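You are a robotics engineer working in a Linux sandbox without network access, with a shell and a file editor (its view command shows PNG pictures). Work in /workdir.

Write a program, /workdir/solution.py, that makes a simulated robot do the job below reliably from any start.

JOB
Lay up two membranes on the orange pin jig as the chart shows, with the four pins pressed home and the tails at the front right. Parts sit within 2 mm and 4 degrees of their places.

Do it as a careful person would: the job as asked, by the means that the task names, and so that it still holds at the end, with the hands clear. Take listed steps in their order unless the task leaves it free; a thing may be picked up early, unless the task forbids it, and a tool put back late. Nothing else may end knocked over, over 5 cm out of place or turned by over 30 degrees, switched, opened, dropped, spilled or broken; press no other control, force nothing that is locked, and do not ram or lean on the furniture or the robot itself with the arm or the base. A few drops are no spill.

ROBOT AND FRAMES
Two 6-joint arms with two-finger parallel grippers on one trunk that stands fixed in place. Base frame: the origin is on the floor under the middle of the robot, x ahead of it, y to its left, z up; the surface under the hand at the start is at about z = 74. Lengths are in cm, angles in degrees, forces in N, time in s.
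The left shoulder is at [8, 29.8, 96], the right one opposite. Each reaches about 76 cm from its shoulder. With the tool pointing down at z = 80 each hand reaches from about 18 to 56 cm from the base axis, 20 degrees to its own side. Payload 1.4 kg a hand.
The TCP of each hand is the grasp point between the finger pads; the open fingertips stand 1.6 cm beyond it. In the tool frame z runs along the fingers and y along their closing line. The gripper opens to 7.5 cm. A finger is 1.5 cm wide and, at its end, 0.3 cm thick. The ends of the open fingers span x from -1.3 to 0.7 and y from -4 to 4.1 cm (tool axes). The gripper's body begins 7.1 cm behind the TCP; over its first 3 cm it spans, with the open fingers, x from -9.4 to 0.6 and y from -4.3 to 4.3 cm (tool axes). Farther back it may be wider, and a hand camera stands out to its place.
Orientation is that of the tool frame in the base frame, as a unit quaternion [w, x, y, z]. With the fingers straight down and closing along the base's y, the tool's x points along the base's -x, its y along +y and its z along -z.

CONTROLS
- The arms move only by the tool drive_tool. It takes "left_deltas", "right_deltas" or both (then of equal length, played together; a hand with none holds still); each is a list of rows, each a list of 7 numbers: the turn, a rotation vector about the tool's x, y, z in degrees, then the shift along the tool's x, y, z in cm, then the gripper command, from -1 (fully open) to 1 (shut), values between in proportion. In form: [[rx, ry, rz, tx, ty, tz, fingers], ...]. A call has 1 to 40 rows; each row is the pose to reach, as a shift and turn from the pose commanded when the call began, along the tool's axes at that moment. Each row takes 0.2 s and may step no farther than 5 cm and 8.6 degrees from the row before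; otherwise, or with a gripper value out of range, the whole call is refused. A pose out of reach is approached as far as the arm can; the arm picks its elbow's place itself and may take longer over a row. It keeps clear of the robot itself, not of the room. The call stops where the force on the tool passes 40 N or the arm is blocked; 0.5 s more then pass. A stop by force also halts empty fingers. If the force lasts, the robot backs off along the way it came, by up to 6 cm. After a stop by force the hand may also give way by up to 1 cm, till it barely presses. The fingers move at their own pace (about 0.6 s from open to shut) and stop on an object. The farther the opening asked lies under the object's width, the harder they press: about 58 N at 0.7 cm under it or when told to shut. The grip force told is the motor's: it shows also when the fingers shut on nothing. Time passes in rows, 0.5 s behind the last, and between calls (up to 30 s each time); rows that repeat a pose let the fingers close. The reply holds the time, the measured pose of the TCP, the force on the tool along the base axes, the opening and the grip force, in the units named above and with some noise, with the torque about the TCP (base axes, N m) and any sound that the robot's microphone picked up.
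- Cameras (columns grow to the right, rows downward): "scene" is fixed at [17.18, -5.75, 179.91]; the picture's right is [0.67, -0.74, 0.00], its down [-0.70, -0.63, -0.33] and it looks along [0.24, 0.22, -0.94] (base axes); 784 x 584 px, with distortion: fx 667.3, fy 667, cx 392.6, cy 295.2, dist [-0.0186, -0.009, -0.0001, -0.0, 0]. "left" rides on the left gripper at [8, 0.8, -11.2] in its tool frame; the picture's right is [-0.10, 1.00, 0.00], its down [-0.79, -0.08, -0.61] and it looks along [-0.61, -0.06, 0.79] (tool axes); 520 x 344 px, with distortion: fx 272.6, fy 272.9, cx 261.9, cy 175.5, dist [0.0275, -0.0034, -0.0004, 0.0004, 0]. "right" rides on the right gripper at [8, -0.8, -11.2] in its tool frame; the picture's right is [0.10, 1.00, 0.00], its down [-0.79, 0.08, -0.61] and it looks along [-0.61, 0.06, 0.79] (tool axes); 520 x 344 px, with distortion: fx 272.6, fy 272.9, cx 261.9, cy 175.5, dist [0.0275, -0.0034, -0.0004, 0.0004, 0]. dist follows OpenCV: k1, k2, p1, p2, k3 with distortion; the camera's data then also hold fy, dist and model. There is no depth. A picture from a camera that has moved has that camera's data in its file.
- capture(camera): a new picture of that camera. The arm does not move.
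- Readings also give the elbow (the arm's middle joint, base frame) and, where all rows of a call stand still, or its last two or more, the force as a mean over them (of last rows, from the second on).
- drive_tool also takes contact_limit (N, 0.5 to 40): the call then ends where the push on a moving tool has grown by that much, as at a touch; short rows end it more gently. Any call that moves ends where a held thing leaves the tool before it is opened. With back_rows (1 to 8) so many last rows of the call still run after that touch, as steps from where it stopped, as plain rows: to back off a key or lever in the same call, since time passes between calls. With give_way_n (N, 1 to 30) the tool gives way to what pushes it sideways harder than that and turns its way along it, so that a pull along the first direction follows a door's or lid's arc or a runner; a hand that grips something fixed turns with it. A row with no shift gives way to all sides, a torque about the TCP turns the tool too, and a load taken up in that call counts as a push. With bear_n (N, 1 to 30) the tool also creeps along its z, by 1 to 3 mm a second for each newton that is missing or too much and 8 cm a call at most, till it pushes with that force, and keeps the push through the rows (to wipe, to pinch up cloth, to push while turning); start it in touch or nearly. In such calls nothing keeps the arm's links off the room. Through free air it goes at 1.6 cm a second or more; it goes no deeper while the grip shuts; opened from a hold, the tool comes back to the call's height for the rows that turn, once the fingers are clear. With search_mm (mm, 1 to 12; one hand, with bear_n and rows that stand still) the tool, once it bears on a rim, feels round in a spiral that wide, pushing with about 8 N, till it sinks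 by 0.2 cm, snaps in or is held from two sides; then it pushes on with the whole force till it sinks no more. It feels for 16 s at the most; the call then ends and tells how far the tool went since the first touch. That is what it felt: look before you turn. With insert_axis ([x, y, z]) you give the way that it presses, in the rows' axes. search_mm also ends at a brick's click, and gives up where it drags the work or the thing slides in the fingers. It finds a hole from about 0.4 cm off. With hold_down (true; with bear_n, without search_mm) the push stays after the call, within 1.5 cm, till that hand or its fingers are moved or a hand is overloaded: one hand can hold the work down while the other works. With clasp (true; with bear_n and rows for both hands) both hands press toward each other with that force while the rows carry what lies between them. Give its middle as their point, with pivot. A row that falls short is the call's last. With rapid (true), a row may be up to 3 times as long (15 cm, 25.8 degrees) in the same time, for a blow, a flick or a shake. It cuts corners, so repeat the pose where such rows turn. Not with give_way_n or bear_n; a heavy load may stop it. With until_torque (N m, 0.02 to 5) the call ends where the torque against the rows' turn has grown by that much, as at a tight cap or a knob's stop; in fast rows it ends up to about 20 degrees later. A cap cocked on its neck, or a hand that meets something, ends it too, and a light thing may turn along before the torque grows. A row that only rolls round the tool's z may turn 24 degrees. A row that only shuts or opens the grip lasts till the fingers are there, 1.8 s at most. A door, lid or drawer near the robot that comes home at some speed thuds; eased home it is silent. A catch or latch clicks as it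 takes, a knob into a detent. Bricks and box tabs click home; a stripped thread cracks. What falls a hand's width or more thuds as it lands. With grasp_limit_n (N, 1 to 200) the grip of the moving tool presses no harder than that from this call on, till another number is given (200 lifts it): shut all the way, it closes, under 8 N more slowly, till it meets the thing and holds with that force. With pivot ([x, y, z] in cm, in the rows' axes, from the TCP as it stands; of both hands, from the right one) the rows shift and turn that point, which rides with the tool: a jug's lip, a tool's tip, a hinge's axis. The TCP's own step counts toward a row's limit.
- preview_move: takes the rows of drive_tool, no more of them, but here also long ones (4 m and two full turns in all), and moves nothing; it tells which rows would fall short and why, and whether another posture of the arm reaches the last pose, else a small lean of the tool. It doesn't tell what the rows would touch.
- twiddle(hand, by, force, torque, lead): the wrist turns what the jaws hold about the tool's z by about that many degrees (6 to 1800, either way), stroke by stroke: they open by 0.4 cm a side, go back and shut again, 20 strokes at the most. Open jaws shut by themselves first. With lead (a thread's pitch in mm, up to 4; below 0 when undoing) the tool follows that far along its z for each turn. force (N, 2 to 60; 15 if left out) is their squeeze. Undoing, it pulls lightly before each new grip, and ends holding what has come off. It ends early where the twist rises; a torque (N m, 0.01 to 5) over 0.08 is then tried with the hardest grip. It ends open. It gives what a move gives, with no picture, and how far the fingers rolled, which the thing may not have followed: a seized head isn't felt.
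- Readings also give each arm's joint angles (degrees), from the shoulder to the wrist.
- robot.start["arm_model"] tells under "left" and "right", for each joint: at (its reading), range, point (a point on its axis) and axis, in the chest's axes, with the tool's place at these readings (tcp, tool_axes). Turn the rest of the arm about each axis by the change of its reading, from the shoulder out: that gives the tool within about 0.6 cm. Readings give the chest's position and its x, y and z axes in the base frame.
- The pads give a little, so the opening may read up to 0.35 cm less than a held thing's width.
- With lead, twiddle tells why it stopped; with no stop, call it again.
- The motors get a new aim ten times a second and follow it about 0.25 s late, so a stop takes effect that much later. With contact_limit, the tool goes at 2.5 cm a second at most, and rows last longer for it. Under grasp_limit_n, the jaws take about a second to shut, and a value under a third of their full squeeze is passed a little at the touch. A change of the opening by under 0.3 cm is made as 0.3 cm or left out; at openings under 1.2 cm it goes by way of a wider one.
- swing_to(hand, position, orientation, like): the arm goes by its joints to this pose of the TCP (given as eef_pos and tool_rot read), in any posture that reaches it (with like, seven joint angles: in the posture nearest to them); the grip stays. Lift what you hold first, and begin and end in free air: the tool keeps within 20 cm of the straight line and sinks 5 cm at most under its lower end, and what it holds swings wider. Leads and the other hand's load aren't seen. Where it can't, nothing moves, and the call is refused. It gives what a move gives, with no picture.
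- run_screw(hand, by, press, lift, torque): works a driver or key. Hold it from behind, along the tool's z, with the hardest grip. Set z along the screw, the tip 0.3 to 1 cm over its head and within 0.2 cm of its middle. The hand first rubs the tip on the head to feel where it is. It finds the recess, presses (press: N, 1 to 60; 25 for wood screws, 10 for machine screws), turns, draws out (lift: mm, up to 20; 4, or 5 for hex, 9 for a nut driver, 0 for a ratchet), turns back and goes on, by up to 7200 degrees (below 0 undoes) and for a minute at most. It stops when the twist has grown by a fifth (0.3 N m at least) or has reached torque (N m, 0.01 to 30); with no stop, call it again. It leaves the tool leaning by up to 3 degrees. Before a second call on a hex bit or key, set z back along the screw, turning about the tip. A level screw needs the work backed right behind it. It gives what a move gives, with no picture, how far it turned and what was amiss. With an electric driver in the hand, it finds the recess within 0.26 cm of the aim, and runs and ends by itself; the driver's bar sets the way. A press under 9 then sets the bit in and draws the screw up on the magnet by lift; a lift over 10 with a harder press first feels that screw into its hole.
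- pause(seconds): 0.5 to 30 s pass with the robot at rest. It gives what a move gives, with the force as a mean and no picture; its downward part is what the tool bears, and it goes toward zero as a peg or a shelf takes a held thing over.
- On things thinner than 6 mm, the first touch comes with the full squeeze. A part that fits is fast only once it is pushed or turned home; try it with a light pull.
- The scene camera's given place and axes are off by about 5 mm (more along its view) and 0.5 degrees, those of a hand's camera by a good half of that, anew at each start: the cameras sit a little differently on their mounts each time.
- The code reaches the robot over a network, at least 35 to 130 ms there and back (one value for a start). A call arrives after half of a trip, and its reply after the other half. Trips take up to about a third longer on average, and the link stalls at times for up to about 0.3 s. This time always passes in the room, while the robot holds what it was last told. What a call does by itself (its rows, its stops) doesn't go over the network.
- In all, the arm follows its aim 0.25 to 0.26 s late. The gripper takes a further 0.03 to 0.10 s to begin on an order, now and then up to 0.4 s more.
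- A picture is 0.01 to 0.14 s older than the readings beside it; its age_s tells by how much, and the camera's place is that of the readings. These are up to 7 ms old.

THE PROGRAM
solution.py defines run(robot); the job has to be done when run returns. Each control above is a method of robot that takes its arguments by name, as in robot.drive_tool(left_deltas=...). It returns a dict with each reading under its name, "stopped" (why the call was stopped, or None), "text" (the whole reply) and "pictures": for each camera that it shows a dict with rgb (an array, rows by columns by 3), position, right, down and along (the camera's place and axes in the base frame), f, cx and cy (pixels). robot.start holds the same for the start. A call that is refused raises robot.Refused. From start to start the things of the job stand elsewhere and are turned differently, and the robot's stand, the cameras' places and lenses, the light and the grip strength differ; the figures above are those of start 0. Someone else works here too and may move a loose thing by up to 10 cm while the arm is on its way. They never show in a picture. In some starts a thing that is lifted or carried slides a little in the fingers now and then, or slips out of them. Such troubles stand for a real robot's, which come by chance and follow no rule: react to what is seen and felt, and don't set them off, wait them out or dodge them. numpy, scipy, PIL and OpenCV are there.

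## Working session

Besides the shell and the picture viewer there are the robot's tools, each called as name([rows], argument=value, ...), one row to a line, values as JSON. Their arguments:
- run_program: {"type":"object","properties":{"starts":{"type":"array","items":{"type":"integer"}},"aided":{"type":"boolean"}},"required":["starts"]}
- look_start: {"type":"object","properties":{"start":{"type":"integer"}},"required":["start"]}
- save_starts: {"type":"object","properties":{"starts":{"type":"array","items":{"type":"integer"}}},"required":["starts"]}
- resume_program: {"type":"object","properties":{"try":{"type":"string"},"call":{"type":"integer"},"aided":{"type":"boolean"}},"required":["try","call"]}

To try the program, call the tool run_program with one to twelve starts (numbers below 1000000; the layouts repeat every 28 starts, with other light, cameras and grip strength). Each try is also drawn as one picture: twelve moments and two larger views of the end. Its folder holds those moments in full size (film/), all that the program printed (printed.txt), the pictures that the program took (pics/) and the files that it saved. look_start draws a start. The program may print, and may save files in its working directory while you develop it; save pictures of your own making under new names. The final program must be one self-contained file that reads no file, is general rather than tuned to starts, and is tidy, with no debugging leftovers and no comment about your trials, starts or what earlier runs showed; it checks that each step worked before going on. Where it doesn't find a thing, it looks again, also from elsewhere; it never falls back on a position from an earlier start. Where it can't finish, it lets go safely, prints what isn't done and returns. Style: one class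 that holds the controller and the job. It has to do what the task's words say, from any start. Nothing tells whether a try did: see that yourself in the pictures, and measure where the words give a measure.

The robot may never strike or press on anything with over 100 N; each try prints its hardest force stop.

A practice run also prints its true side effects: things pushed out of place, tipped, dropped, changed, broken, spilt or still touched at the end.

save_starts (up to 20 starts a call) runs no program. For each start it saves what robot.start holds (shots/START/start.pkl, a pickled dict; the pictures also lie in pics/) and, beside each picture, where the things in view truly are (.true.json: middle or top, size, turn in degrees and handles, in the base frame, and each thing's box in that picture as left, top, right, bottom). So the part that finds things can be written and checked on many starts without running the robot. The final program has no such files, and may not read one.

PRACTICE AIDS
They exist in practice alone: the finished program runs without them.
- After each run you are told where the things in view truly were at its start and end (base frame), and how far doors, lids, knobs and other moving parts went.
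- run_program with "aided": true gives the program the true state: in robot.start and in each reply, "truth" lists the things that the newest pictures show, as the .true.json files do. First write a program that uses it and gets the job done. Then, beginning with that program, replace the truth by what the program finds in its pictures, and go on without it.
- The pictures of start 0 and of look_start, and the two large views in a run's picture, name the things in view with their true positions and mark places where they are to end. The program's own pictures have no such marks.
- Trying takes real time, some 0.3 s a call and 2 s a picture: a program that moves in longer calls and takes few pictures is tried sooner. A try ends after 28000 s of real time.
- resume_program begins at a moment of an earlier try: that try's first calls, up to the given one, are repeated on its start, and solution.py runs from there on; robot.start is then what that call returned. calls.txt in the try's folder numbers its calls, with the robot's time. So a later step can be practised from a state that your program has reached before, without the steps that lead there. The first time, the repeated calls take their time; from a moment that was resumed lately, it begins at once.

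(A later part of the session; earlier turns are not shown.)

```bash
cd /workdir && sed -n 620,932p p3_job.py
```

```text
            self.push_jig(goal)
        return goal is not None

    def slide_film(self, plan):
        """Drag a film that lies badly to a place where the fingers get at it; False if there is none."""
        film, choices = plan.film, []
        start = self.settled(film, film.frame, 0.4)
        gaps = self.clearance(apply(start, FILM_POINTS), but=film)
        for angle, length in itertools.product(range(0, 360, 45), (3, 7)):
            way = length * turn(z=yaw_of(start) + angle)[:2, 0]
            path = [apply(shift(*(share * way)) @ start, FILM_POINTS) for share in (0.25, 0.5, 0.75, 1)]
            blocked = [(self.clearance(points, but=film) < -0.3).sum() for points in path]
            buried = any(covers(other.kind, apply(inv(other.frame), path[-1]).T, 0.5).any()
                         for other in self.known(*LAYERS) if other is not film)
            if max(blocked) <= (gaps < -0.3).sum() and not (blocked[-1] or buried) and self.on_table(path[-1]):
                goal = self.settled(film, flattened(shift(*way) @ start), 3)
                cost = min(self.plan_film(hand, film, plan.index, goal).cost for hand in self.hands)
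                reach = min(distance(goal, hand.shoulder) for hand in self.hands)
                choices.append((min(cost, 30) + length / 4 + reach / 3, cost, way))
        spots = sorted((shift(x, y, 0.3) for (x, y, _), gap in zip(FILM_POINTS, gaps) if gap < 0.7 and abs(y) < 2.5),
                       key=lambda spot: norm(spot[:2, 3]))
        for _, cost, way in sorted(choices, key=lambda choice: choice[0])[:3]:
            self.note("slide", way, cost, plan.cost, film.misses)
            if (cost < plan.cost - 1 or film.misses > 1 or np.isinf(plan.cost)) and any(
                    self.stroke(film, spots[first:first + 4], way, TOUCH) for first in range(0, len(spots), 4)):
                film.moved, film.misses = film.moved + 1, 0
                return True
        return False

    def is_sunk(self, film, rest):
        """Whether a film lies between two ribs of a rest; level and high, it may lie on a rib and a neighbour."""
        place = inv(rest.frame) @ film.frame
        between = abs(place[1, 0]) < 0.2 and abs(place[0, 3]) < 6 and abs(abs(place[1, 3]) - RIB_PITCH / 2) < 2
        return between and (tilt_of(place) > 9 or place[2, 3] < -0.7 or not self.films_on(rest))

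    def lift_out(self, film, rest):
        """Take a film that has fallen between the ribs of a rest by an end, and lay it on a free rib.

        From under a neighbour it comes out edge first, or the neighbour is moved.  False if neither can be done."""
        rest.frame = flattened(rest.frame, REST_Z)
        start = shift(z=TROUGH_Z - apply(film.frame, FILM_POINTS)[:, 2].min()) @ film.frame
        cover, path = self.cover(film, start), [shift(z=2.5) @ start]
        if cover:
            side = -np.sign((inv(start) @ cover.frame)[1, 3])
            tipped = flattened(start, TROUGH_Z + 1.2) @ turn(x=18 * side)
            path = [tipped, tipped @ shift(y=3 * side)]
        ribs = [rest.frame @ shift(y=y) for y in (-RIB_PITCH, 0, RIB_PITCH)]
        ribs = [rib for rib in ribs
                if all(distance(rib, other.frame) > 4 for other in self.known(*LAYERS) if other is not film)]
        far = [rib for rib in ribs if distance(rib, start) > RIB_PITCH]
        film.moved += 1
        return self.lay_on_rib(film, END_GRIPS, [start] + path, ribs) or bool(
            cover and self.lay_on_rib(cover, FILM_GRIPS, [cover.frame, shift(z=2.5) @ cover.frame], far))

    def lay_on_rib(self, film, grips, path, ribs):
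        """Bring a film from the first pose of a path, by way of the others, onto a rib; False if no hand can."""
        def plan_for(hand, rib):
            def onward(grip):
                return self.strain(hand, [frame @ grip for frame in path[1:] + [end]], FILM_GAP)

            end = rib @ turn(z=180 * (path[0][:2, 0] @ rib[:2, 0] < 0))
            return self.plan_grip(hand, film, path[0], grips, onward), end

        choices = [plan_for(hand, rib) for hand in self.hands for rib in ribs]
        plan, end = min(choices, key=lambda choice: choice[0].cost, default=(None, None))
        self.note("lift out", film.kind, len(path), plan and "%.1f" % plan.cost, getattr(plan, "text", ""), len(ribs))
        if plan is None or np.isinf(plan.cost):
            return False
        hand = plan.hand
        self.take_film(plan)
        if hand.load:
            moved, hand.load.origin = shift(*(film.frame - path[0])[:3, 3]), end @ inv(hand.load.frame)
            for frame in path[1:]:
                if hand.load:
                    self.drive(hand, moved @ frame @ inv(hand.load.frame), step=0.7, wait=1)
            self.put_down(hand)
            self.look_at(hand, self.known(film.kind)[-1])
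        return True

    def on_table(self, points):
        beside = abs(points[:, 1] - self.part("jig").frame[1, 3])
        return points[:, 0].min() > self.front - 3 and points[:, 0].max() < self.wall + 8 and beside.max() < 50

    def settled(self, film, frame, most):
        """This pose of a film, raised or lowered by at most so much till the film just touches what is under it."""
        return shift(z=-np.clip(self.clearance(apply(frame, FILM_POINTS), -0.3, film).min(), -most, most)) @ frame

    # ------------------------------------------------------------ pins

    def pins_in(self, view, middle, radius):
        """The likeliest standing and fallen pin within `radius` of `middle`, on the table or on the jig."""
        camera, jig = inv(view.pose), self.part("jig").frame
        for part in self.known("block", "rest", *LAYERS):
            top = footprint(part.kind, 0.1 if part.kind == "block" else 0.8)
            hide(view, camera @ part.frame, np.vstack([top, top - (0, 0, part.frame[2, 3] - TABLE_Z)]), 1)
        ring = circle_edges(0, 0, 0.7, False, MARKS, 12)[:, :3]
        for frame in self.seated_pins():
            hide(view, camera @ frame, np.vstack([ring, ring + (0, 0, 2)]), 1)
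        marks = SimpleNamespace(**{**vars(view), "hidden": 0 * view.hidden})
        for bush in BUSHES:
            hide(marks, camera @ jig @ bush, ring, 1)
        for half, (x0, x1, y0, y1) in itertools.product(HALVES, PATCHES):
            hide(marks, camera @ jig @ shift(*half), list(itertools.product((x0, x1), (y0, y1), (0,))), 1)
        x, y = np.meshgrid(*(centre + np.arange(-half, half, 0.15) for centre, half in zip(middle, radius)))
        x = np.clip(x, self.front - 2, self.wall + 1)
        on_jig = covers("jig", apply(inv(jig), np.dstack([x, y, 0 * x])).T).T
        return find_pins(view, np.dstack([x, y, np.where(on_jig, PLATE_Z, TABLE_Z)]), marks.hidden)

    def seated_pins(self):
        """Where pins stand out of the jig, or may stand out of the block."""
        return ([jig.frame @ BUSHES[index] for jig in self.known("jig") for index in self.pins]
                + [block.frame @ shift(x) for block in self.known("block") for x in self.sockets])

    def measure_pin(self, hand, pin, view):
        """Follow a loose pin by the jig, and mend its place where the picture shows it well.

        A standing pin shows badly between the fingers.  The way a fallen one points is decided by vote."""
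        jig = self.part("jig")
        place = inv(jig.frame) @ pin.frame
        self.gauge(hand, view)
        pin.frame = jig.frame @ place
        score, frame = self.pins_in(view, pin.frame[:2, 3], (1.2, 1.2))[pin.kind]
        self.note("measure " + pin.kind, "%.2f" % score, frame[:3, 3], "%.0f" % yaw_of(frame))
        agreement = (inv(pin.frame) @ frame)[0, 0]
        if pin.kind == "fallen" and score > 0.5 and abs(agreement) > 0.9:
            pin.votes += np.sign(agreement) * self.on_clean_spot(frame)
            if agreement < 0 <= pin.votes:
                frame = frame @ level((inv(frame) @ pin.frame)[0, 3], 0, 0, 180)
            pin.frame, pin.votes = frame, abs(pin.votes)
        elif pin.kind == "pin" and score > 0.3 and (self.tool(hand) - frame)[2, 3] > 4.2:
            bush = min(jig.frame @ BUSHES, key=lambda bush: distance(bush, frame))
            pin.frame = shift(*bush[:2, 3], PLATE_Z - 0.3) if distance(bush, frame) < 0.45 else frame
        return True

    def on_clean_spot(self, frame):
        return any(distance(self.part("jig").frame @ spot, frame) < 2 for spot in CLEAN_SPOTS)

    def examine(self, place):
        """Look at a place from two sides; note a pin there, standing or fallen, if both pictures agree on one."""
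        hand, looks, merits = self.nearer_hand(place), [], {}
        for aside in next(self.sides):
            view = self.view_of(hand, place, aside, 7)
            self.gauge(hand, view)
            looks.append({kind: (score, inv(self.part("jig").frame) @ frame)
                          for kind, (score, frame) in self.pins_in(view, place[:2, 3], (5, 5)).items()})
        for kind in looks[0]:
            scores, frames = zip(*(look[kind] for look in looks))
            crossing = abs((inv(frames[0]) @ frames[1])[1, 0])
            merits[kind] = np.mean(scores) - 0.15 * min(2, distance(*frames)) - 0.3 * crossing
        kind = max(merits, key=merits.get)
        _, frame = max((look[kind] for look in looks), key=lambda entry: entry[0])
        frame = self.part("jig").frame @ frame
        self.note("examine", kind, np.array(list(merits.values())), frame[:3, 3], "%.0f" % yaw_of(frame))
        return merits[kind] > 0.23 and bool(self.add(kind, frame, loose=True))

    def look_for_pin(self):
        """Search for a pin where it left the hand, then all over the table; if it isn't seen, try the block again."""
        lost, self.lost = self.lost, None
        if lost is not None:
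            if self.examine(lost):
                return
            block = self.part("block").frame
            near = [x for x in SOCKETS if x not in self.sockets and distance(block @ shift(x), lost) < 2]
            self.sockets += near
            if near or self.examine(lost):
                return
        centre = self.part("jig").frame[:2, 3]
        for aside, ahead in itertools.product((0,) if self.sockets else (0, -16, 16, -32, 32), (-20, -9, 0)):
            place = shift(*centre + (ahead, aside), TABLE_Z)
            hand = self.nearer_hand(place)
            self.travel(hand, self.within_reach(hand, place @ grip_pose(0, 13, 0), 10), PIN_GAP)
            view = self.see(hand)
            self.gauge(hand, view)
            for _ in range(2):
                found = self.pins_in(view, place[:2, 3] + (5, 0), (18, 18))
                score, frame = max(found.values(), key=lambda entry: entry[0])
                self.note("stray", frame[:3, 3], "%.2f" % score)
                if score > 0.4 and self.examine(frame):
                    return
                hide(view, inv(view.pose) @ frame, footprint("pin", 2.5))
        self.sockets = self.sockets or list(SOCKETS)

    def low_strain(self, hand, tool, pin):
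        """The cost of a pose at a fallen pin, with the fingertips on the ground and the hand leaning far over."""
        cost = self.strain(hand, [tool, shift(z=4) @ tool], PIN_GAP)
        for margin, penalty in ((0, np.inf), (0.15, 5), (0.3, 3), (0.6, 2)):
            if np.isfinite(cost) and (self.room(tool, FALLEN_GAP, margin, pin).min() < -0.2
                                      or self.clearance(apply(tool, body_points()), 0.7 + 3 * margin, pin).min() < 0.1):
                return cost + penalty
        return cost

    def plan_fallen(self, pin):
        """How to take a fallen pin: cost, hand, grip, and the tool's pose at which to let it go.

        With the hand leaning far back, and then far forward, the pin is stood on its foot.  For that
        it is first laid on a clean spot, where its point shows well, and turned to suit."""
        def grip(x, heading, pitch):
            tool = grip_pose(x, 0, heading, pitch)
            return shift(z=dip(tool)) @ tool

        tipping, plans = grip(-0.2, 0, -33), []
        places = [self.part("jig").frame @ spot @ turn(z=yaw) for spot in CLEAN_SPOTS for yaw in range(0, 360, 15)]
        if self.on_clean_spot(pin.frame):
            for hand, end in itertools.product(self.hands, places @ turn(y=5) @ inv(FOOT) @ tipping):
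                cost = self.low_strain(hand, pin.frame @ tipping, pin) + self.low_strain(hand, end, pin)
                plans.append((cost + distance(end, pin.frame) / 10, hand, tipping, end))
        costs = [min(self.low_strain(hand, place @ tipping, pin) for hand in self.hands) for place in places]
        for hand, x, heading, pitch in itertools.product(self.hands, (0, -0.8, 0.7), (0, 180), (0, 15, 30, -15)):
            plain = grip(x, heading, pitch)
            cost, y = min((self.low_strain(hand, pin.frame @ shift(y=y) @ plain, pin) + 2 * y * y, y)
                          for y in (0, 0.3, -0.3, 0.6, -0.6, 0.9, -0.9))
            cost += 6 + abs(x) + abs(pitch) / 15
            plans += [(cost + costs[index] + self.strain(hand, [places[index] @ plain], PIN_GAP), hand,
                       shift(y=y) @ plain, places[index] @ plain) for index in np.argsort(costs)[:30]]
        return min(plans, key=lambda plan: plan[0])

    def move_fallen(self, pin):
        """Stand a fallen pin up, or bring it a step nearer to that."""
        cost, hand, grip, end = self.plan_fallen(pin)
        self.note("lying", hand.name, "%.1f" % cost, grip[:3, 3], "tilt %.0f" % tilt_of(grip @ DOWN), end[:3, 3], "%.0f" % tilt_of(end @ DOWN))
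        end = inv(self.part("jig").frame) @ end
        if np.isfinite(cost) and self.approach(hand, pin, shift(z=0.35) @ grip, FALLEN_GAP):
            self.shut_on_ground(hand, 0, PIN_SQUEEZE)
            self.forget(pin)
            self.note("gripped", self.opening(hand), (inv(pin.frame @ grip) @ self.tool(hand))[:3, 3], rotation_vector(inv(pin.frame @ grip) @ self.tool(hand)), "up %.2f" % (self.tool(hand) - pin.frame @ grip)[2, 3], self.state[hand.name + "_wrist_torque"])
            hand.load = SimpleNamespace(kind="pin", frame=inv(grip) @ FOOT, origin=end)
            self.put_down(hand)

    def pin_heading(self, hand, place, pitch, part=None):
        """The cost of the best way to face an upright pin at `place` (of a part, if given), and its heading there."""
        choices = []
        for aside in range(-105, 106, 15):
            heading = bearing(hand.arm, place) + aside
            goals = [place @ grip_pose(0, height, heading, pitch) for height in (0.5, 3.5)]
            cost = abs(aside) / 90 + self.strain(hand, goals, PIN_GAP)
            if part and part.kind == "block":
                cost += abs(np.cos(np.radians(heading)))
            elif part:
                cost += 10 * (self.room(goals[0], PIN_GAP, 0.3, part).min() < 0)
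            choices.append((cost, heading))
        return min(choices)

    def plan_pin(self, bush):
        """The easiest way to bring a pin to a bush; one that stands loose comes before those in the block."""
        sources = [(pin, 0, shift(z=PIN_DEPTH)) for pin in self.known("pin")]
        plans, sources = [], sources or [(self.part("block"), x, shift(x)) for x in self.sockets]
        for hand, pitch in itertools.product(self.hands, (0, 10, 20, 28, 35)):
            cost = self.pin_heading(hand, self.part("jig").frame @ bush, pitch)[0] + abs(pitch - 10) / 10
            for part, socket, waist in sources if np.isfinite(cost) else ():
                extra, heading = self.pin_heading(hand, part.frame @ waist, pitch, part)
                plans.append(SimpleNamespace(cost=cost + extra - 0.5 * (not hand.parked), hand=hand, pitch=pitch,
                                             part=part, socket=socket, grip=waist @ grip_pose(0, 0.5, heading, pitch)))
        return min((plan for plan in plans if np.isfinite(plan.cost)), key=lambda plan: plan.cost, default=None)

    def take_pin(self, plan):
        """Grip a standing pin and lift it."""
        hand, part = plan.hand, plan.part
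        if not self.approach(hand, part, plan.grip, PIN_GAP):
            return
        self.drive(hand, width=0, wait=3, grasp_limit_n=FULL_SQUEEZE)
        if part.kind == "block":
            self.sockets.remove(plan.socket)
            self.measure(hand, part)
        else:
            self.forget(part)
        if not self.holds(hand, "pin"):
            self.note("empty", self.opening(hand))
            self.lost = part.frame if part.kind == "pin" else None
            self.let_go(hand, PIN_GAP)
            return
        foot = part.frame @ shift(plan.socket, 0, -PIN_DEPTH * (part.kind == "block"))
        held = inv(self.tool(hand)) @ foot
        self.note("pin", held[:3, 3], held[:3, 2], self.opening(hand))
        held = shift(held[0, 3], 0, held[2, 3]) @ turn(y=np.degrees(np.arctan2(held[0, 2], held[2, 2])))
        spot = CLEAN_SPOTS[0] @ turn(z=self.pin_heading(hand, self.part("jig").frame @ CLEAN_SPOTS[0], plan.pitch)[1])
        hand.load = SimpleNamespace(kind="pin", frame=held, origin=spot @ inv(held))
        self.rise(hand, 2.5)

    def press_pin(self, hand, bush, pitch):
        """Feel the held pin into a bush and press it till it snaps home."""
        jig, pin = self.part("jig"), hand.load
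        heading = self.pin_heading(hand, jig.frame @ bush, pitch)[1]
        spots = np.array(list(itertools.product(np.linspace(-0.5, 0.5, 21), repeat=2)))
        doubt = spots @ turn(z=heading)[:2, :2] / (0.22, 0.13)      # the jaws centre the pin in one direction only
        chances = 1 / (1 + (doubt ** 2).sum(1)) ** 2

        def over(spot, height):
            return jig.frame @ bush @ level(*spot, height, heading) @ inv(pin.frame)

        def touches():
            return self.state[hand.name + "_force"][2] > 20

        def look():
            if not (hand.load and self.measure(hand, jig)):
                return None
            place = (inv(jig.frame @ bush) @ self.tool(hand) @ pin.frame)[:3, 3]
            if place[2] > 0.15 and touches():       # the pin has slid out of the fingers a little
                pin.frame, place[2] = pin.frame @ shift(z=-place[2]), 0
            return place

        self.travel(hand, over((0, 0), CARRY_Z - PLATE_Z))
        foot = look()
        if foot is None or norm(foot[:2]) > 3:
            return False
        for attempt in range(2 * TRIES):
            spot = spots[chances.argmax()]
            for height in (1.3, 0.5, 0.3, 0.25, 0.2, 0.2)[attempt > 0:]:
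                if foot is None or foot[2] < -0.15 or (0.08 < foot[2] < 0.5 and norm(foot[:2] - spot) < 0.1):
                    break
                self.drive(hand, over(spot, height), step=1.5, wait=1)
                foot = look()
            self.note("over bush", spot, foot)
            for _ in range(2):
```

```bash
cd /workdir && awk '$1>=206 && $1<=250' runs/052_start22/out.txt | cut -c1-200; cat show.py; cat t56.py
```

```text
206 measure left jig fit 0.86 n 423 [0.95 0.57 0.88 0.99] tilt 0.2 d [0.   0.   0.13] moved [-0.21  0.02  0.  ] 0.2 at [49.52  5.21 75.2 ] -89
206 laid green fit 0.37 0.94 []
208 measure left jig fit 0.87 n 404 [1.   0.57 0.88 0.99] tilt 0.2 d [ 0.    0.   -0.11] moved [0.17 0.03 0.  ] -0.2 at [49.55  5.04 75.2 ] -89
208 measure left green fit 0.97 n 224 [0.9 1.  1.  0. ] tilt 0.3 d [0. 0. 0.] moved [ 0.03 -1.8  -0.09] -0.1 at [51.63  6.34 75.11] -89
208 film plan green left 1 (-2.5, -0.1, 180, -10, 0, True) True 3.8
210 measure left jig fit 0.92 n 322 [1.   0.79 0.88 1.  ] tilt 1.2 d [-0.    0.    0.26] moved [ 0.2  -0.11  0.  ] -0.1 at [49.44  4.84 75.2 ] -89
210 measure left green fit 0.99 n 175 [0.96 1.   1.   0.  ] tilt 0.7 d [0. 0. 0.] moved [ 0.16 -0.17  0.08] -0.1 at [51.46  6.18 75.19] -89
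212 measure left jig fit 0.92 n 302 [1.   0.82 0.82 1.  ] tilt 0.1 d [0.   0.   0.09] moved [0.01 0.05 0.  ] 0.2 at [49.5   4.83 75.2 ] -89
212 measure left green fit 0.98 n 173 [0.92 1.   1.   0.  ] tilt 0.6 d [0. 0. 0.] moved [0.   0.05 0.02] 0.2 at [51.5   6.18 75.21] -89
214 measure left jig fit 0.90 n 262 [1.   0.77 0.82 1.  ] tilt 0.0 d [-0.    0.    0.03] moved [-0.   -0.03  0.  ] -0.1 at [49.47  4.83 75.2 ] -89
214 measure left green fit 0.99 n 175 [0.96 1.   1.   0.  ] tilt 0.5 d [0. 0. 0.] moved [ 0.01 -0.02  0.03] -0.2 at [51.48  6.17 75.24] -89
214 approached 2 0.11 0.04 [ 0.46 -0.09 -0.26] False [0.5, 0.1, 2.8]
217 load green fit 1.00 [1. 1. 1. 0.] [ 0.53 -0.   -0.19] [-0.09  0.77 -0.03]
221 load green not seen
221 measure left jig fit 0.92 n 197 [0.66 0.   1.   0.98] tilt 0.7 d [0.   0.   0.06] moved [0.13 0.19 0.  ] -0.2 at [49.66  4.7  75.2 ] -89
221 holes [-0.33 -0.08  4.95 -0.33  0.04  4.95]
222 slipped green 4.49 [53.72  8.94 79.79]
225 measure left jig fit 0.85 n 436 [0.99 0.49 0.94 0.96] tilt 1.4 d [ 0.   -0.   -0.46] moved [-0.34 -0.06  0.  ] -0.0 at [49.59  5.04 75.2 ] -89
225 laid green fit 0.47 0.92 []
227 measure left jig fit 0.85 n 411 [0.98 0.52 0.94 0.97] tilt 0.3 d [-0.    0.    0.01] moved [0.05 0.03 0.  ] -0.0 at [49.62  4.99 75.2 ] -89
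227 laid green fit 0.41 0.85 []
229 measure left jig fit 0.86 n 426 [0.97 0.55 0.93 0.97] tilt 0.2 d [0.   0.   0.02] moved [-0.29  0.08  0.  ] 0.4 at [49.69  5.29 75.2 ] -89
229 laid green fit 0.41 0.93 []
231 measure left jig fit 0.82 n 384 [0.83 0.53 0.94 0.97] tilt 0.3 d [0.   0.   0.02] moved [0.14 0.04 0.  ] -0.1 at [49.73  5.15 75.2 ] -89
231 measure left green fit 0.95 n 210 [0.95 1.   0.75 0.  ] tilt 0.1 d [0. 0. 0.] moved [-0.7  -1.38  0.08] -10.5 at [52.39  6.83 75.28] -100
231 film plan green left 1 (-5, -0.1, 180, -10, 0, True) True 5.1
233 measure left jig fit 0.87 n 262 [0.94 0.65 0.95 0.98] tilt 0.6 d [ 0.  -0.   0.2] moved [0.54 0.05 0.  ] 0.1 at [49.79  4.61 75.2 ] -89
233 measure left green fit 0.94 n 136 [0.95 1.   0.56 0.  ] tilt 1.0 d [0. 0. 0.] moved [0.5  0.14 0.08] -0.3 at [52.45  6.31 75.36] -100
235 measure left jig fit 0.86 n 261 [0.86 0.67 1.   0.93] tilt 0.4 d [0.   0.   0.01] moved [-0.01 -0.1   0.  ] -0.1 at [49.69  4.62 75.2 ] -89
235 measure left green fit 0.94 n 142 [0.91 1.   0.69 0.  ] tilt 1.2 d [0. 0. 0.] moved [ 0.03 -0.1   0.01] 0.0 at [52.35  6.3  75.36] -100
237 measure left jig fit 0.83 n 241 [0.86 0.62 0.98 0.93] tilt 0.0 d [ 0.  0. -0.] moved [-0.11 -0.    0.  ] 0.0 at [49.69  4.73 75.2 ] -89
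237 measure left green fit 0.95 n 141 [0.93 1.   0.69 0.  ] tilt 0.9 d [0. 0. 0.] moved [-0.11 -0.02  0.01] -0.1 at [52.35  6.42 75.37] -100
237 approached 2 0.01 0.14 [-0.8   0.09 -0.15] False [-4.0, 1.0, 2.0]
240 load green fit 0.95 [0.94 1.   0.69 0.  ] [ 0.3   0.08 -0.21] [0.39 0.53 0.8 ]
241 slipped green 4.47 [52.88 11.51 77.81]
244 measure left jig fit 0.88 n 451 [1.   0.58 0.91 0.98] tilt 1.2 d [-0.   -0.   -0.25] moved [-0.43 -0.09  0.  ] -0.3 at [49.59  5.16 75.2 ] -89
244 laid green fit 0.51 0.92 []
246 measure left jig fit 0.85 n 400 [1.   0.56 0.91 0.96] tilt 0.2 d [0.   0.   0.07] moved [ 0.12 -0.05  0.  ] -0.2 at [49.54  5.03 75.2 ] -89
246 laid green fit 0.47 0.83 []
248 measure left jig fit 0.86 n 428 [1.   0.59 0.91 0.96] tilt 0.2 d [ 0.    0.   -0.02] moved [-0.25  0.05  0.  ] 0.4 at [49.58  5.28 75.2 ] -89
248 laid green fit 0.46 0.93 []
250 measure left jig fit 0.86 n 401 [1.   0.58 0.86 0.97] tilt 0.2 d [ 0.    0.   -0.01] moved [0.11 0.02 0.  ] -0.1 at [49.61  5.17 75.2 ] -89
250 measure left green fit 0.93 n 192 [0.86 1.   0.78 0.  ] tilt 0.5 d [0. 0. 0.] moved [-0.45 -0.3   0.03] -4.7 at [51.83  7.01 75.23] -104
250 film plan green left 1 (-2.5, -0.11, 180, -10, 0, True) True 5.5
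# python3 show.py RUN[_START] cols scale [crop x0,y0,x1,y1] idx...
import sys,pickle,glob,numpy as np,cv2
def folder(run):
    a=str(run).split('_'); return glob.glob(f'/workdir/runs/{int(a[0]):03d}_start{a[1] if len(a)>1 else "*"}')[0]
def load(run,notes=False):
    L=pickle.load(open(folder(run)+'/log2.pkl','rb'))
    for n,k,r in L[0]:
        for p in r.get('pictures',{}).values(): p['rgb']=cv2.imdecode(p['rgb'],-1)
    return L if notes else L[0]
def grid(ims,cols,out='/workdir/pics/a.png'):
    h=max(i.shape[0] for i in ims); w=max(i.shape[1] for i in ims)
    M=np.zeros((h*((len(ims)+cols-1)//cols),w*cols,3),np.uint8)
    for k,i in enumerate(ims): M[h*(k//cols):h*(k//cols)+i.shape[0],w*(k%cols):w*(k%cols)+i.shape[1]]=i
    cv2.imwrite(out,M[...,::-1])
if __name__=='__main__':
    L=load(sys.argv[1]); cols=int(sys.argv[2]); sc=float(sys.argv[3]); a=sys.argv[4:]; crop=None
    if ',' in a[0]: crop=list(map(int,a.pop(0).split(',')))
    ims=[]
    for i in a:
        if ':' in i: r,i=i.split(':'); L=load(r)
        i=int(i)
        while L[i][0]!='capture': i+=1
        im=np.array(list(L[i][2]['pictures'].values())[0]['rgb'])
        if crop: im=im[crop[1]:crop[3],crop[0]:crop[2]]
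        im=cv2.resize(im,None,fx=sc,fy=sc,interpolation=cv2.INTER_CUBIC if sc>=1 else cv2.INTER_AREA); cv2.putText(im,str(i),(3,16),0,.55,(255,255,0),2); ims.append(im)
    grid(ims,cols)
from show import load
import sys
L=load(sys.argv[1]); a,b=int(sys.argv[2]),int(sys.argv[3]); names=sys.argv[4].split(','); near=eval(sys.argv[5]); last=None
for i in range(a,min(b,len(L))):
    T=L[i][2].get('truth')
    if not T: continue
    s=' | '.join('%s %s %s t%s'%(t['name'][:9],t['centre'],t['yaw'],t['tilt']) for t in T if any(n in t['name'] for n in names) and abs(t['centre'][0]-near[0])<near[2] and abs(t['centre'][1]-near[1])<near[2])
    if s!=last: print(i,s)
    last=s
```

```bash
cd /workdir && python3 show.py 52_22 3 1 214 217 221 237 240 244 && grep -n "slipped\|empty\|film plan\|slide\|dropped" runs/052_start22/out.txt | cut -c1-140 | head -90
```

```text
89:126 film plan green right 0 (0, 0.85, 180, 20, 0, False) False 2.1
95:140 dropped green [47.95 -3.61 79.49]
96:141 slipped green 0.0 [47.88 -4.27 80.25]
99:144 film plan green right 0 (5, 0.85, 180, 20, 0, True) True 4.7
107:152 empty grip 4.43
112:159 film plan green right 0 (5, 0.65, 180, 10, 0, True) True 3.7
132:181 film plan green left 1 (-2.5, 0.85, 180, 0, 0, False) False 4.3
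142:198 dropped green [53.32  6.36 78.94]
143:199 slipped green 0.0 [53.37  8.91 79.57]
152:208 film plan green left 1 (-2.5, -0.1, 180, -10, 0, True) True 3.8
165:222 slipped green 4.49 [53.72  8.94 79.79]
174:231 film plan green left 1 (-5, -0.1, 180, -10, 0, True) True 5.1
184:241 slipped green 4.47 [52.88 11.51 77.81]
193:250 film plan green left 1 (-2.5, -0.11, 180, -10, 0, True) True 5.5
203:260 slipped green 4.7 [52.44  9.26 77.84]
212:269 film plan green left 1 (-2.5, -0.1, 180, -10, 0, True) True 4.6
222:279 slipped green 4.41 [52.68  9.01 77.9 ]
231:288 film plan green left 1 (-5, -0.12, 180, -10, 0, True) True 4.6
241:298 slipped green 4.49 [52.98 11.32 77.75]
250:307 film plan green left 1 (-2.5, -0.19, 180, -20, 0, True) True 4.3
260:318 slipped green 4.62 [52.84  9.14 81.02]
269:327 film plan green left 1 (-5, -0.09, 180, -10, 0, True) True 4.9
279:337 slipped green 4.43 [53.26 11.31 78.13]
288:346 film plan green left 1 (-5, -0.11, 180, -10, 0, True) True 4.7
298:356 slipped green 4.56 [53.54 11.2  77.92]
307:365 film plan green left 1 (-5, -0.11, 180, -10, 0, True) True 5.2
317:375 slipped green 4.51 [53.56 11.11 77.79]
326:384 film plan green left 1 (-5, -0.12, 180, -10, 0, True) True 5.2
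336:394 slipped green 4.49 [53.43 11.21 77.94]
345:403 film plan green left 1 (0, -0.17, 180, -20, 0, True) True 4.5
368:427 film plan white left 0 (0, 0.85, 0, 0, 5, False) False 3.8
375:440 dropped white [59.28 30.65 79.95]
376:441 slipped white 0.11 [59.15 30.58 80.68]
379:444 film plan white left 0 (0, 0.85, 0, 0, 5, False) True 3.7
400:470 film plan white right 1 (5, 0.55, 180, 28, 0, False) False 7.8
406:482 dropped white [ 39.4  -20.76  79.09]
407:483 slipped white 0.0 [ 36.36 -25.77  80.08]
410:486 slide [-3.65 -5.97] 7.220382083594127 9.076893281235336 0
423:497 slide [-1.19 -2.75] 7.203495989397094 9.323947122335284 0
436:508 slide [-2.74 -1.22] 7.197912367513573 9.300260597975583 0
449:519 slide [-1.05 -2.81] 7.2190831054016265 10.293181219580163 0
462:530 slide [1.   2.83] 10.131753741307467 9.488428832567013 0
463:530 slide [2.33 6.6 ] 9.337408905117343 9.488428832567013 0
464:530 film plan white right 1 (2.5, -0.19, 180, 28, 0, True) True 9.5
473:539 empty grip 4.54
478:545 slide [ 1.27 -2.72] 7.236600722645331 10.462582113430416 1
513:584 film plan white right 1 (5, 0.06, 0, -10, -5, True) True 8.9
521:594 empty grip 4.6
526:601 film plan white right 1 (2.5, -0.17, 0, -10, 0, True) True 6.9
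535:609 empty grip 4.66
540:615 film plan white right 1 (5, 0.07, 0, -10, -5, True) True 9.0
548:623 empty grip 4.66
553:630 film plan white right 1 (5, 0.1, 0, -20, -5, True) True 8.0
578:656 film plan clear left 1 (-5, 0.85, 0, 20, 0, False) True 3.7
580:659 film plan clear right 0 (0, 0.85, 180, 10, 0, False) False 1.0
595:678 dropped clear [43.    3.11 77.42]
596:679 slipped clear 0.0 [42.96  2.77 78.01]
599:682 film plan clear left 1 (-5, 0.85, 180, -10, 0, False) False 4.3
606:697 dropped clear [50.64  6.42 79.73]
607:698 slipped clear 0.0 [50.63 11.67 80.35]
616:707 film plan clear left 1 (-5, 0.26, 0, 10, 0, True) True 6.2
626:717 empty grip 4.41
637:730 film plan clear left 1 (-5, 0.26, 0, 10, 0, True) True 6.2
647:740 empty grip 4.45
658:753 slide [-5.44  4.41] 3.6908052653991725 5.425814655891381 2
671:764 film plan clear left 1 (-5, 0.09, 0, 10, -5, True) True 8.3
679:773 empty grip 4.6
684:780 film plan clear left 1 (0, -0.09, 0, 20, 0, True) True 3.4
694:790 slipped clear 4.58 [48.57  7.74 78.28]
733:832 film plan clear left 1 (0, 0.85, 0, 20, 0, False) True 2.0
768:869 film plan clear left 1 (0, 0.85, 0, 20, 0, False) True 2.1
803:906 film plan clear left 1 (0, 0.85, 0, 20, 0, False) True 2.1
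838:943 film plan clear left 1 (0, 0.85, 0, 20, 0, False) True 2.1
```

View /workdir/pics/a.png

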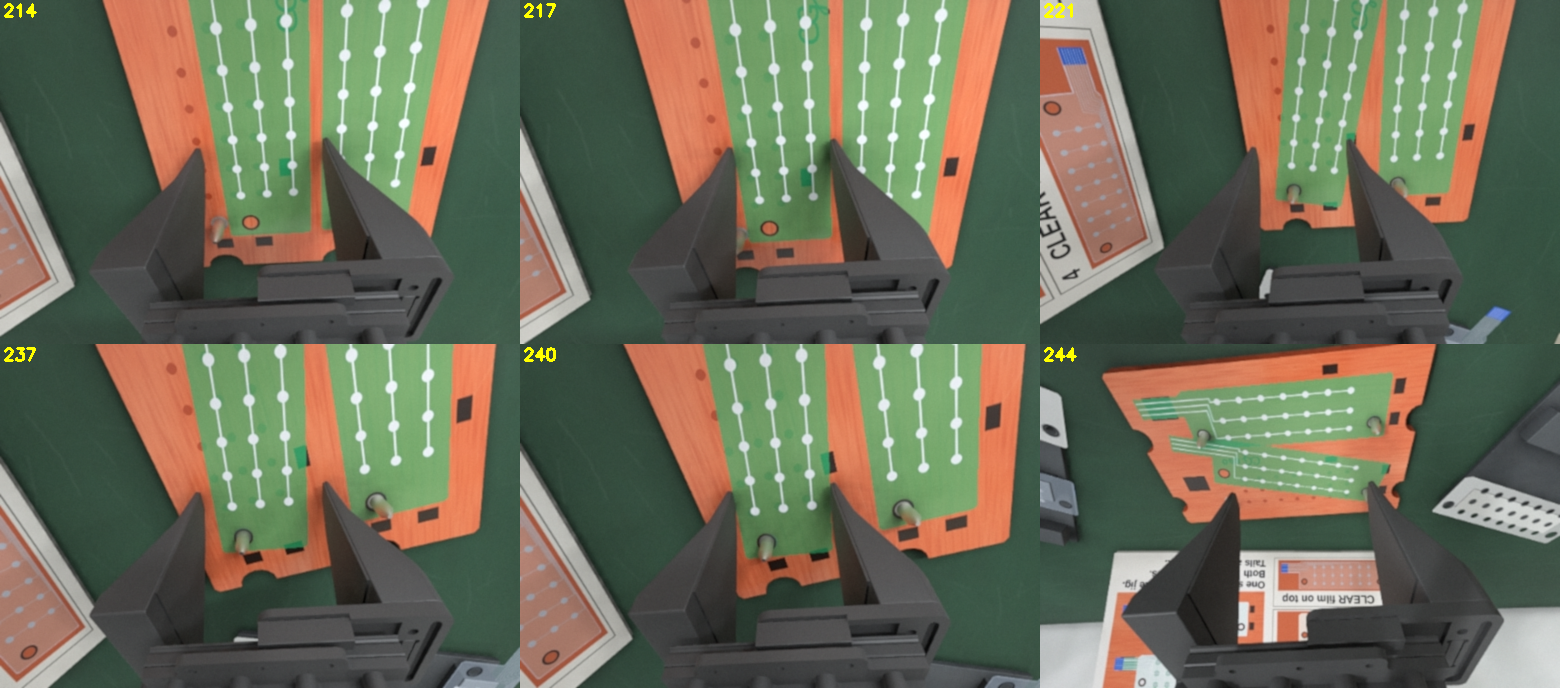

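```bash
cd /workdir && awk '$1>=790 && $1<=872' runs/052_start22/out.txt | cut -c1-170 | head -90; python3 t56.py 52_22 780 997 "clear,white,jig" "(49,10,22)" | cut -c1-330 | head -30
```

```text
790 slipped clear 4.58 [48.57  7.74 78.28]
793 measure left jig fit 0.83 n 440 [0.98 0.   0.82 0.8 ] tilt 0.5 d [ 0.    0.   -0.32] moved [-1.52 -0.09  0.  ] 2.1 at [46.15  3.73 75.2 ] -83
793 laid clear fit 0.97 0.78 []
795 measure left jig fit 0.82 n 407 [0.98 0.   0.9  0.77] tilt 0.0 d [0.   0.   0.11] moved [-0.04  0.13  0.  ] -0.0 at [46.28  3.79 75.2 ] -83
795 laid clear fit 0.89 nan []
797 measure left jig fit 0.78 n 381 [1.   0.   0.84 0.72] tilt 0.4 d [ 0.    0.   -0.01] moved [-0.01 -0.01  0.  ] 0.1 at [46.27  3.8  75.2 ] -83
797 laid clear fit 0.88 0.76 []
799 measure left jig fit 0.81 n 400 [0.99 0.   0.87 0.76] tilt 0.7 d [0.   0.   0.08] moved [ 0.19 -0.1   0.  ] -0.2 at [46.19  3.6  75.2 ] -83
799 measure failed left clear None
801 measure left jig fit 0.79 n 348 [0.97 0.   0.9  0.74] tilt 0.5 d [0.   0.   0.01] moved [-0.18  0.13  0.  ] 0.2 at [46.3   3.79 75.2 ] -83
801 measure failed left clear None
803 measure left jig fit 0.81 n 413 [1.   0.   0.75 0.77] tilt 0.8 d [ 0.    0.   -0.06] moved [ 0.36 -0.43  0.  ] -0.4 at [45.92  3.38 75.2 ] -84
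803 measure failed left clear None
805 measure left jig fit 0.83 n 401 [0.97 0.   0.86 0.79] tilt 0.8 d [0.   0.   0.03] moved [-0.27  0.3   0.  ] 0.2 at [46.18  3.69 75.2 ] -83
805 laid clear fit 0.88 0.79 []
807 measure left jig fit 0.81 n 401 [0.97 0.   0.87 0.76] tilt 0.4 d [ 0.    0.   -0.01] moved [ 0.11 -0.07  0.  ] -0.3 at [46.12  3.57 75.2 ] -84
807 laid clear fit 0.88 nan []
809 measure left jig fit 0.79 n 397 [1.   0.   0.8  0.74] tilt 0.4 d [ 0.    0.   -0.06] moved [-0.27  0.18  0.  ] 0.6 at [46.27  3.86 75.2 ] -83
809 laid clear fit 0.91 0.76 []
811 measure left jig fit 0.80 n 391 [0.98 0.   0.87 0.75] tilt 0.7 d [ 0.   -0.    0.05] moved [ 0.33 -0.2   0.  ] -0.4 at [46.11  3.5  75.2 ] -84
811 measure failed left clear None
813 measure left jig fit 0.82 n 379 [0.94 0.   0.88 0.79] tilt 0.4 d [0.   0.   0.06] moved [-0.32  0.2   0.  ] 0.3 at [46.27  3.85 75.2 ] -83
813 measure failed left clear None
815 measure left jig fit 0.80 n 394 [1.   0.   0.75 0.75] tilt 0.5 d [ 0.   0.  -0.1] moved [ 0.31 -0.34  0.  ] -0.4 at [45.97  3.49 75.2 ] -84
815 measure failed left clear None
818 measure right jig fit 0.83 n 450 [0.97 0.   0.82 0.8 ] tilt 0.1 d [0.   0.   0.13] moved [0.23 0.32 0.  ] -0.0 at [46.31  3.3  75.2 ] -84
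818 laid clear fit 0.90 0.75 []
820 measure right jig fit 0.79 n 368 [0.99 0.   1.   0.72] tilt 0.3 d [ 0. -0.  0.] moved [0.02 0.01 0.  ] 0.3 at [46.33  3.28 75.2 ] -83
820 laid clear fit 0.92 0.75 []
822 measure right jig fit 0.84 n 441 [0.97 0.   0.93 0.79] tilt 0.4 d [ 0.    0.   -0.14] moved [-0.27 -0.08  0.  ] -0.1 at [46.21  3.54 75.2 ] -83
822 laid clear fit 0.92 0.73 []
824 measure right jig fit 0.84 n 453 [1.   0.   0.84 0.79] tilt 0.2 d [0.   0.   0.05] moved [-0.06 -0.01  0.  ] 0.2 at [46.2  3.6 75.2] -83
824 measure failed right clear None
826 measure right jig fit 0.80 n 430 [0.95 0.   0.83 0.76] tilt 0.1 d [-0.    0.   -0.08] moved [-0.08 -0.13  0.  ] 0.2 at [46.06  3.66 75.2 ] -83
826 measure failed right clear None
828 measure right jig fit 0.84 n 471 [0.99 0.   0.87 0.79] tilt 0.7 d [0.   0.   0.04] moved [0.38 0.24 0.  ] -0.5 at [46.34  3.31 75.2 ] -84
828 measure failed right clear None
830 survey clear (np.float64(0.39), np.float64(1.0), array([ 67.85, -11.82,  75.95]), 84.50327181621822)
832 survey clear (np.float64(0.71), np.float64(0.51), array([41.26, 21.31, 78.12]), -41.613781436025434)
832 film plan clear left 1 (0, 0.85, 0, 20, 0, False) True 2.0
834 measure left jig fit 0.88 n 389 [0.97 0.   0.85 0.84] tilt 1.5 d [0.   0.   0.48] moved [ 0.17 -0.18  0.  ] 0.1 at [46.18  3.13 75.2 ] -84
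834 measure failed left clear None
836 measure left jig fit 0.87 n 409 [0.95 0.   0.75 0.87] tilt 0.6 d [ 0.    0.   -0.11] moved [-0.1  -0.08  0.  ] 0.0 at [46.09  3.22 75.2 ] -84
836 measure failed left clear None
838 measure left jig fit 0.78 n 313 [0.97 0.   0.82 0.74] tilt 0.5 d [ 0.   -0.   -0.24] moved [-0.1  0.2  0. ] 0.6 at [46.28  3.35 75.2 ] -83
838 measure failed left clear None
840 measure left jig fit 0.87 n 419 [0.97 0.   0.75 0.86] tilt 0.3 d [ 0.    0.   -0.17] moved [ 0.17 -0.27  0.  ] -0.5 at [46.04  3.14 75.2 ] -83
840 measure failed left clear None
842 measure left jig fit 0.82 n 413 [0.99 0.   0.91 0.78] tilt 0.3 d [-0.   0.   0.1] moved [-0.48  0.11  0.  ] -0.3 at [46.09  3.63 75.2 ] -84
842 laid clear fit 0.90 0.79 []
844 measure left jig fit 0.81 n 403 [0.98 0.   0.83 0.77] tilt 0.5 d [ 0.  0. -0.] moved [0.03 0.05 0.  ] 0.2 at [46.14  3.61 75.2 ] -84
844 laid clear fit 0.88 nan []
846 measure left jig fit 0.79 n 394 [1.   0.   0.83 0.73] tilt 0.4 d [ 0.    0.   -0.08] moved [-0.15  0.05  0.  ] 0.1 at [46.18  3.76 75.2 ] -83
846 laid clear fit 0.92 0.77 []
848 measure left jig fit 0.81 n 405 [1.   0.   0.8  0.76] tilt 0.4 d [0.   0.   0.08] moved [0.16 0.01 0.  ] -0.0 at [46.21  3.61 75.2 ] -83
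848 measure failed left clear None
850 measure left jig fit 0.81 n 368 [0.98 0.   0.9  0.75] tilt 0.3 d [ 0.    0.   -0.02] moved [-0.2   0.08  0.  ] 0.1 at [46.27  3.82 75.2 ] -83
850 measure failed left clear None
852 measure left jig fit 0.80 n 389 [1.   0.   0.5  0.76] tilt 0.5 d [ 0.   -0.   -0.09] moved [ 0.32 -0.3   0.  ] -0.2 at [46.01  3.46 75.2 ] -84
852 measure failed left clear None
855 measure right jig fit 0.81 n 435 [0.96 0.   0.87 0.76] tilt 0.3 d [ 0.   -0.    0.08] moved [0.18 0.3  0.  ] -0.2 at [46.33  3.31 75.2 ] -84
855 laid clear fit 0.92 0.73 []
857 measure right jig fit 0.79 n 366 [0.99 0.   1.   0.72] tilt 0.2 d [ 0.   -0.    0.06] moved [0.08 0.02 0.  ] 0.2 at [46.36  3.23 75.2 ] -83
857 laid clear fit 0.91 0.75 []
859 measure right jig fit 0.83 n 439 [0.99 0.   0.9  0.79] tilt 0.4 d [ 0.    0.   -0.23] moved [-0.34 -0.11  0.  ] 0.1 at [46.21  3.56 75.2 ] -83
859 laid clear fit 0.93 0.73 []
861 measure right jig fit 0.82 n 444 [1.   0.   0.81 0.78] tilt 0.1 d [ 0.   -0.    0.07] moved [-0.09 -0.05  0.  ] 0.1 at [46.15  3.64 75.2 ] -83
861 measure failed right clear None
863 measure right jig fit 0.80 n 428 [0.95 0.   0.82 0.76] tilt 0.3 d [ 0.    0.   -0.04] moved [ 0.04 -0.02  0.  ] 0.2 at [46.13  3.6  75.2 ] -83
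863 measure failed right clear None
865 measure right jig fit 0.85 n 482 [0.96 0.   0.85 0.82] tilt 0.5 d [0.   0.   0.08] moved [0.38 0.18 0.  ] -0.5 at [46.36  3.24 75.2 ] -84
865 measure failed right clear None
867 survey clear (np.float64(0.35), np.float64(1.0), array([ 67.71, -16.08,  75.61]), 86.01028310393407)
869 survey clear (np.float64(0.73), np.float64(0.51), array([41.95, 21.85, 77.25]), -40.65520226520618)
869 film plan clear left 1 (0, 0.85, 0, 20, 0, False) True 2.1
871 measure left jig fit 0.86 n 363 [0.95 0.   0.76 0.85] tilt 1.5 d [-0.   0.   0.6] moved [ 0.17 -0.19  0.  ] 0.2 at [46.19  3.05 75.2 ] -84
871 measure failed left clear None
780 pin jig [45.8, 1.6, 74.6] -86.0 t0 | clear key [48.5, 4.8, 75.4] -80.0 t0 | white spa [41.5, 2.5, 75.3] -86.0 t0 | white spa [50.0, 3.1, 75.3] -86.0 t0 | clear key [41.6, 0.6, 75.4] -86.0 t0
788 pin jig [45.8, 1.6, 74.6] -86.0 t0 | clear key [49.3, 4.7, 75.5] -73.0 t1 | white spa [41.5, 2.5, 75.3] -86.0 t0 | white spa [49.9, 3.0, 75.4] -86.0 t1 | clear key [41.6, 0.6, 75.4] -86.0 t0
790 pin jig [45.8, 1.6, 74.6] -86.0 t0 | clear key [49.4, 4.7, 76.3] -74.0 t5 | white spa [41.5, 2.5, 75.3] -86.0 t0 | white spa [50.0, 3.0, 75.7] -86.0 t2 | clear key [41.6, 0.6, 75.4] -86.0 t0
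791 pin jig [45.8, 1.6, 74.6] -86.0 t0 | clear key [49.2, 4.5, 81.1] -80.0 t33 | white spa [41.5, 2.5, 75.3] -86.0 t0 | white spa [49.5, 3.5, 77.3] -89.0 t13 | clear key [41.7, 0.6, 75.4] -86.0 t0
792 pin jig [45.6, 2.6, 74.6] -84.0 t0 | clear key [42.4, 18.3, 78.0] -41.0 t72 | white spa [41.3, 3.3, 75.3] -84.0 t0 | white spa [48.9, 17.2, 77.8] -132.0 t97 | clear key [41.5, 1.4, 75.4] -84.0 t0
```

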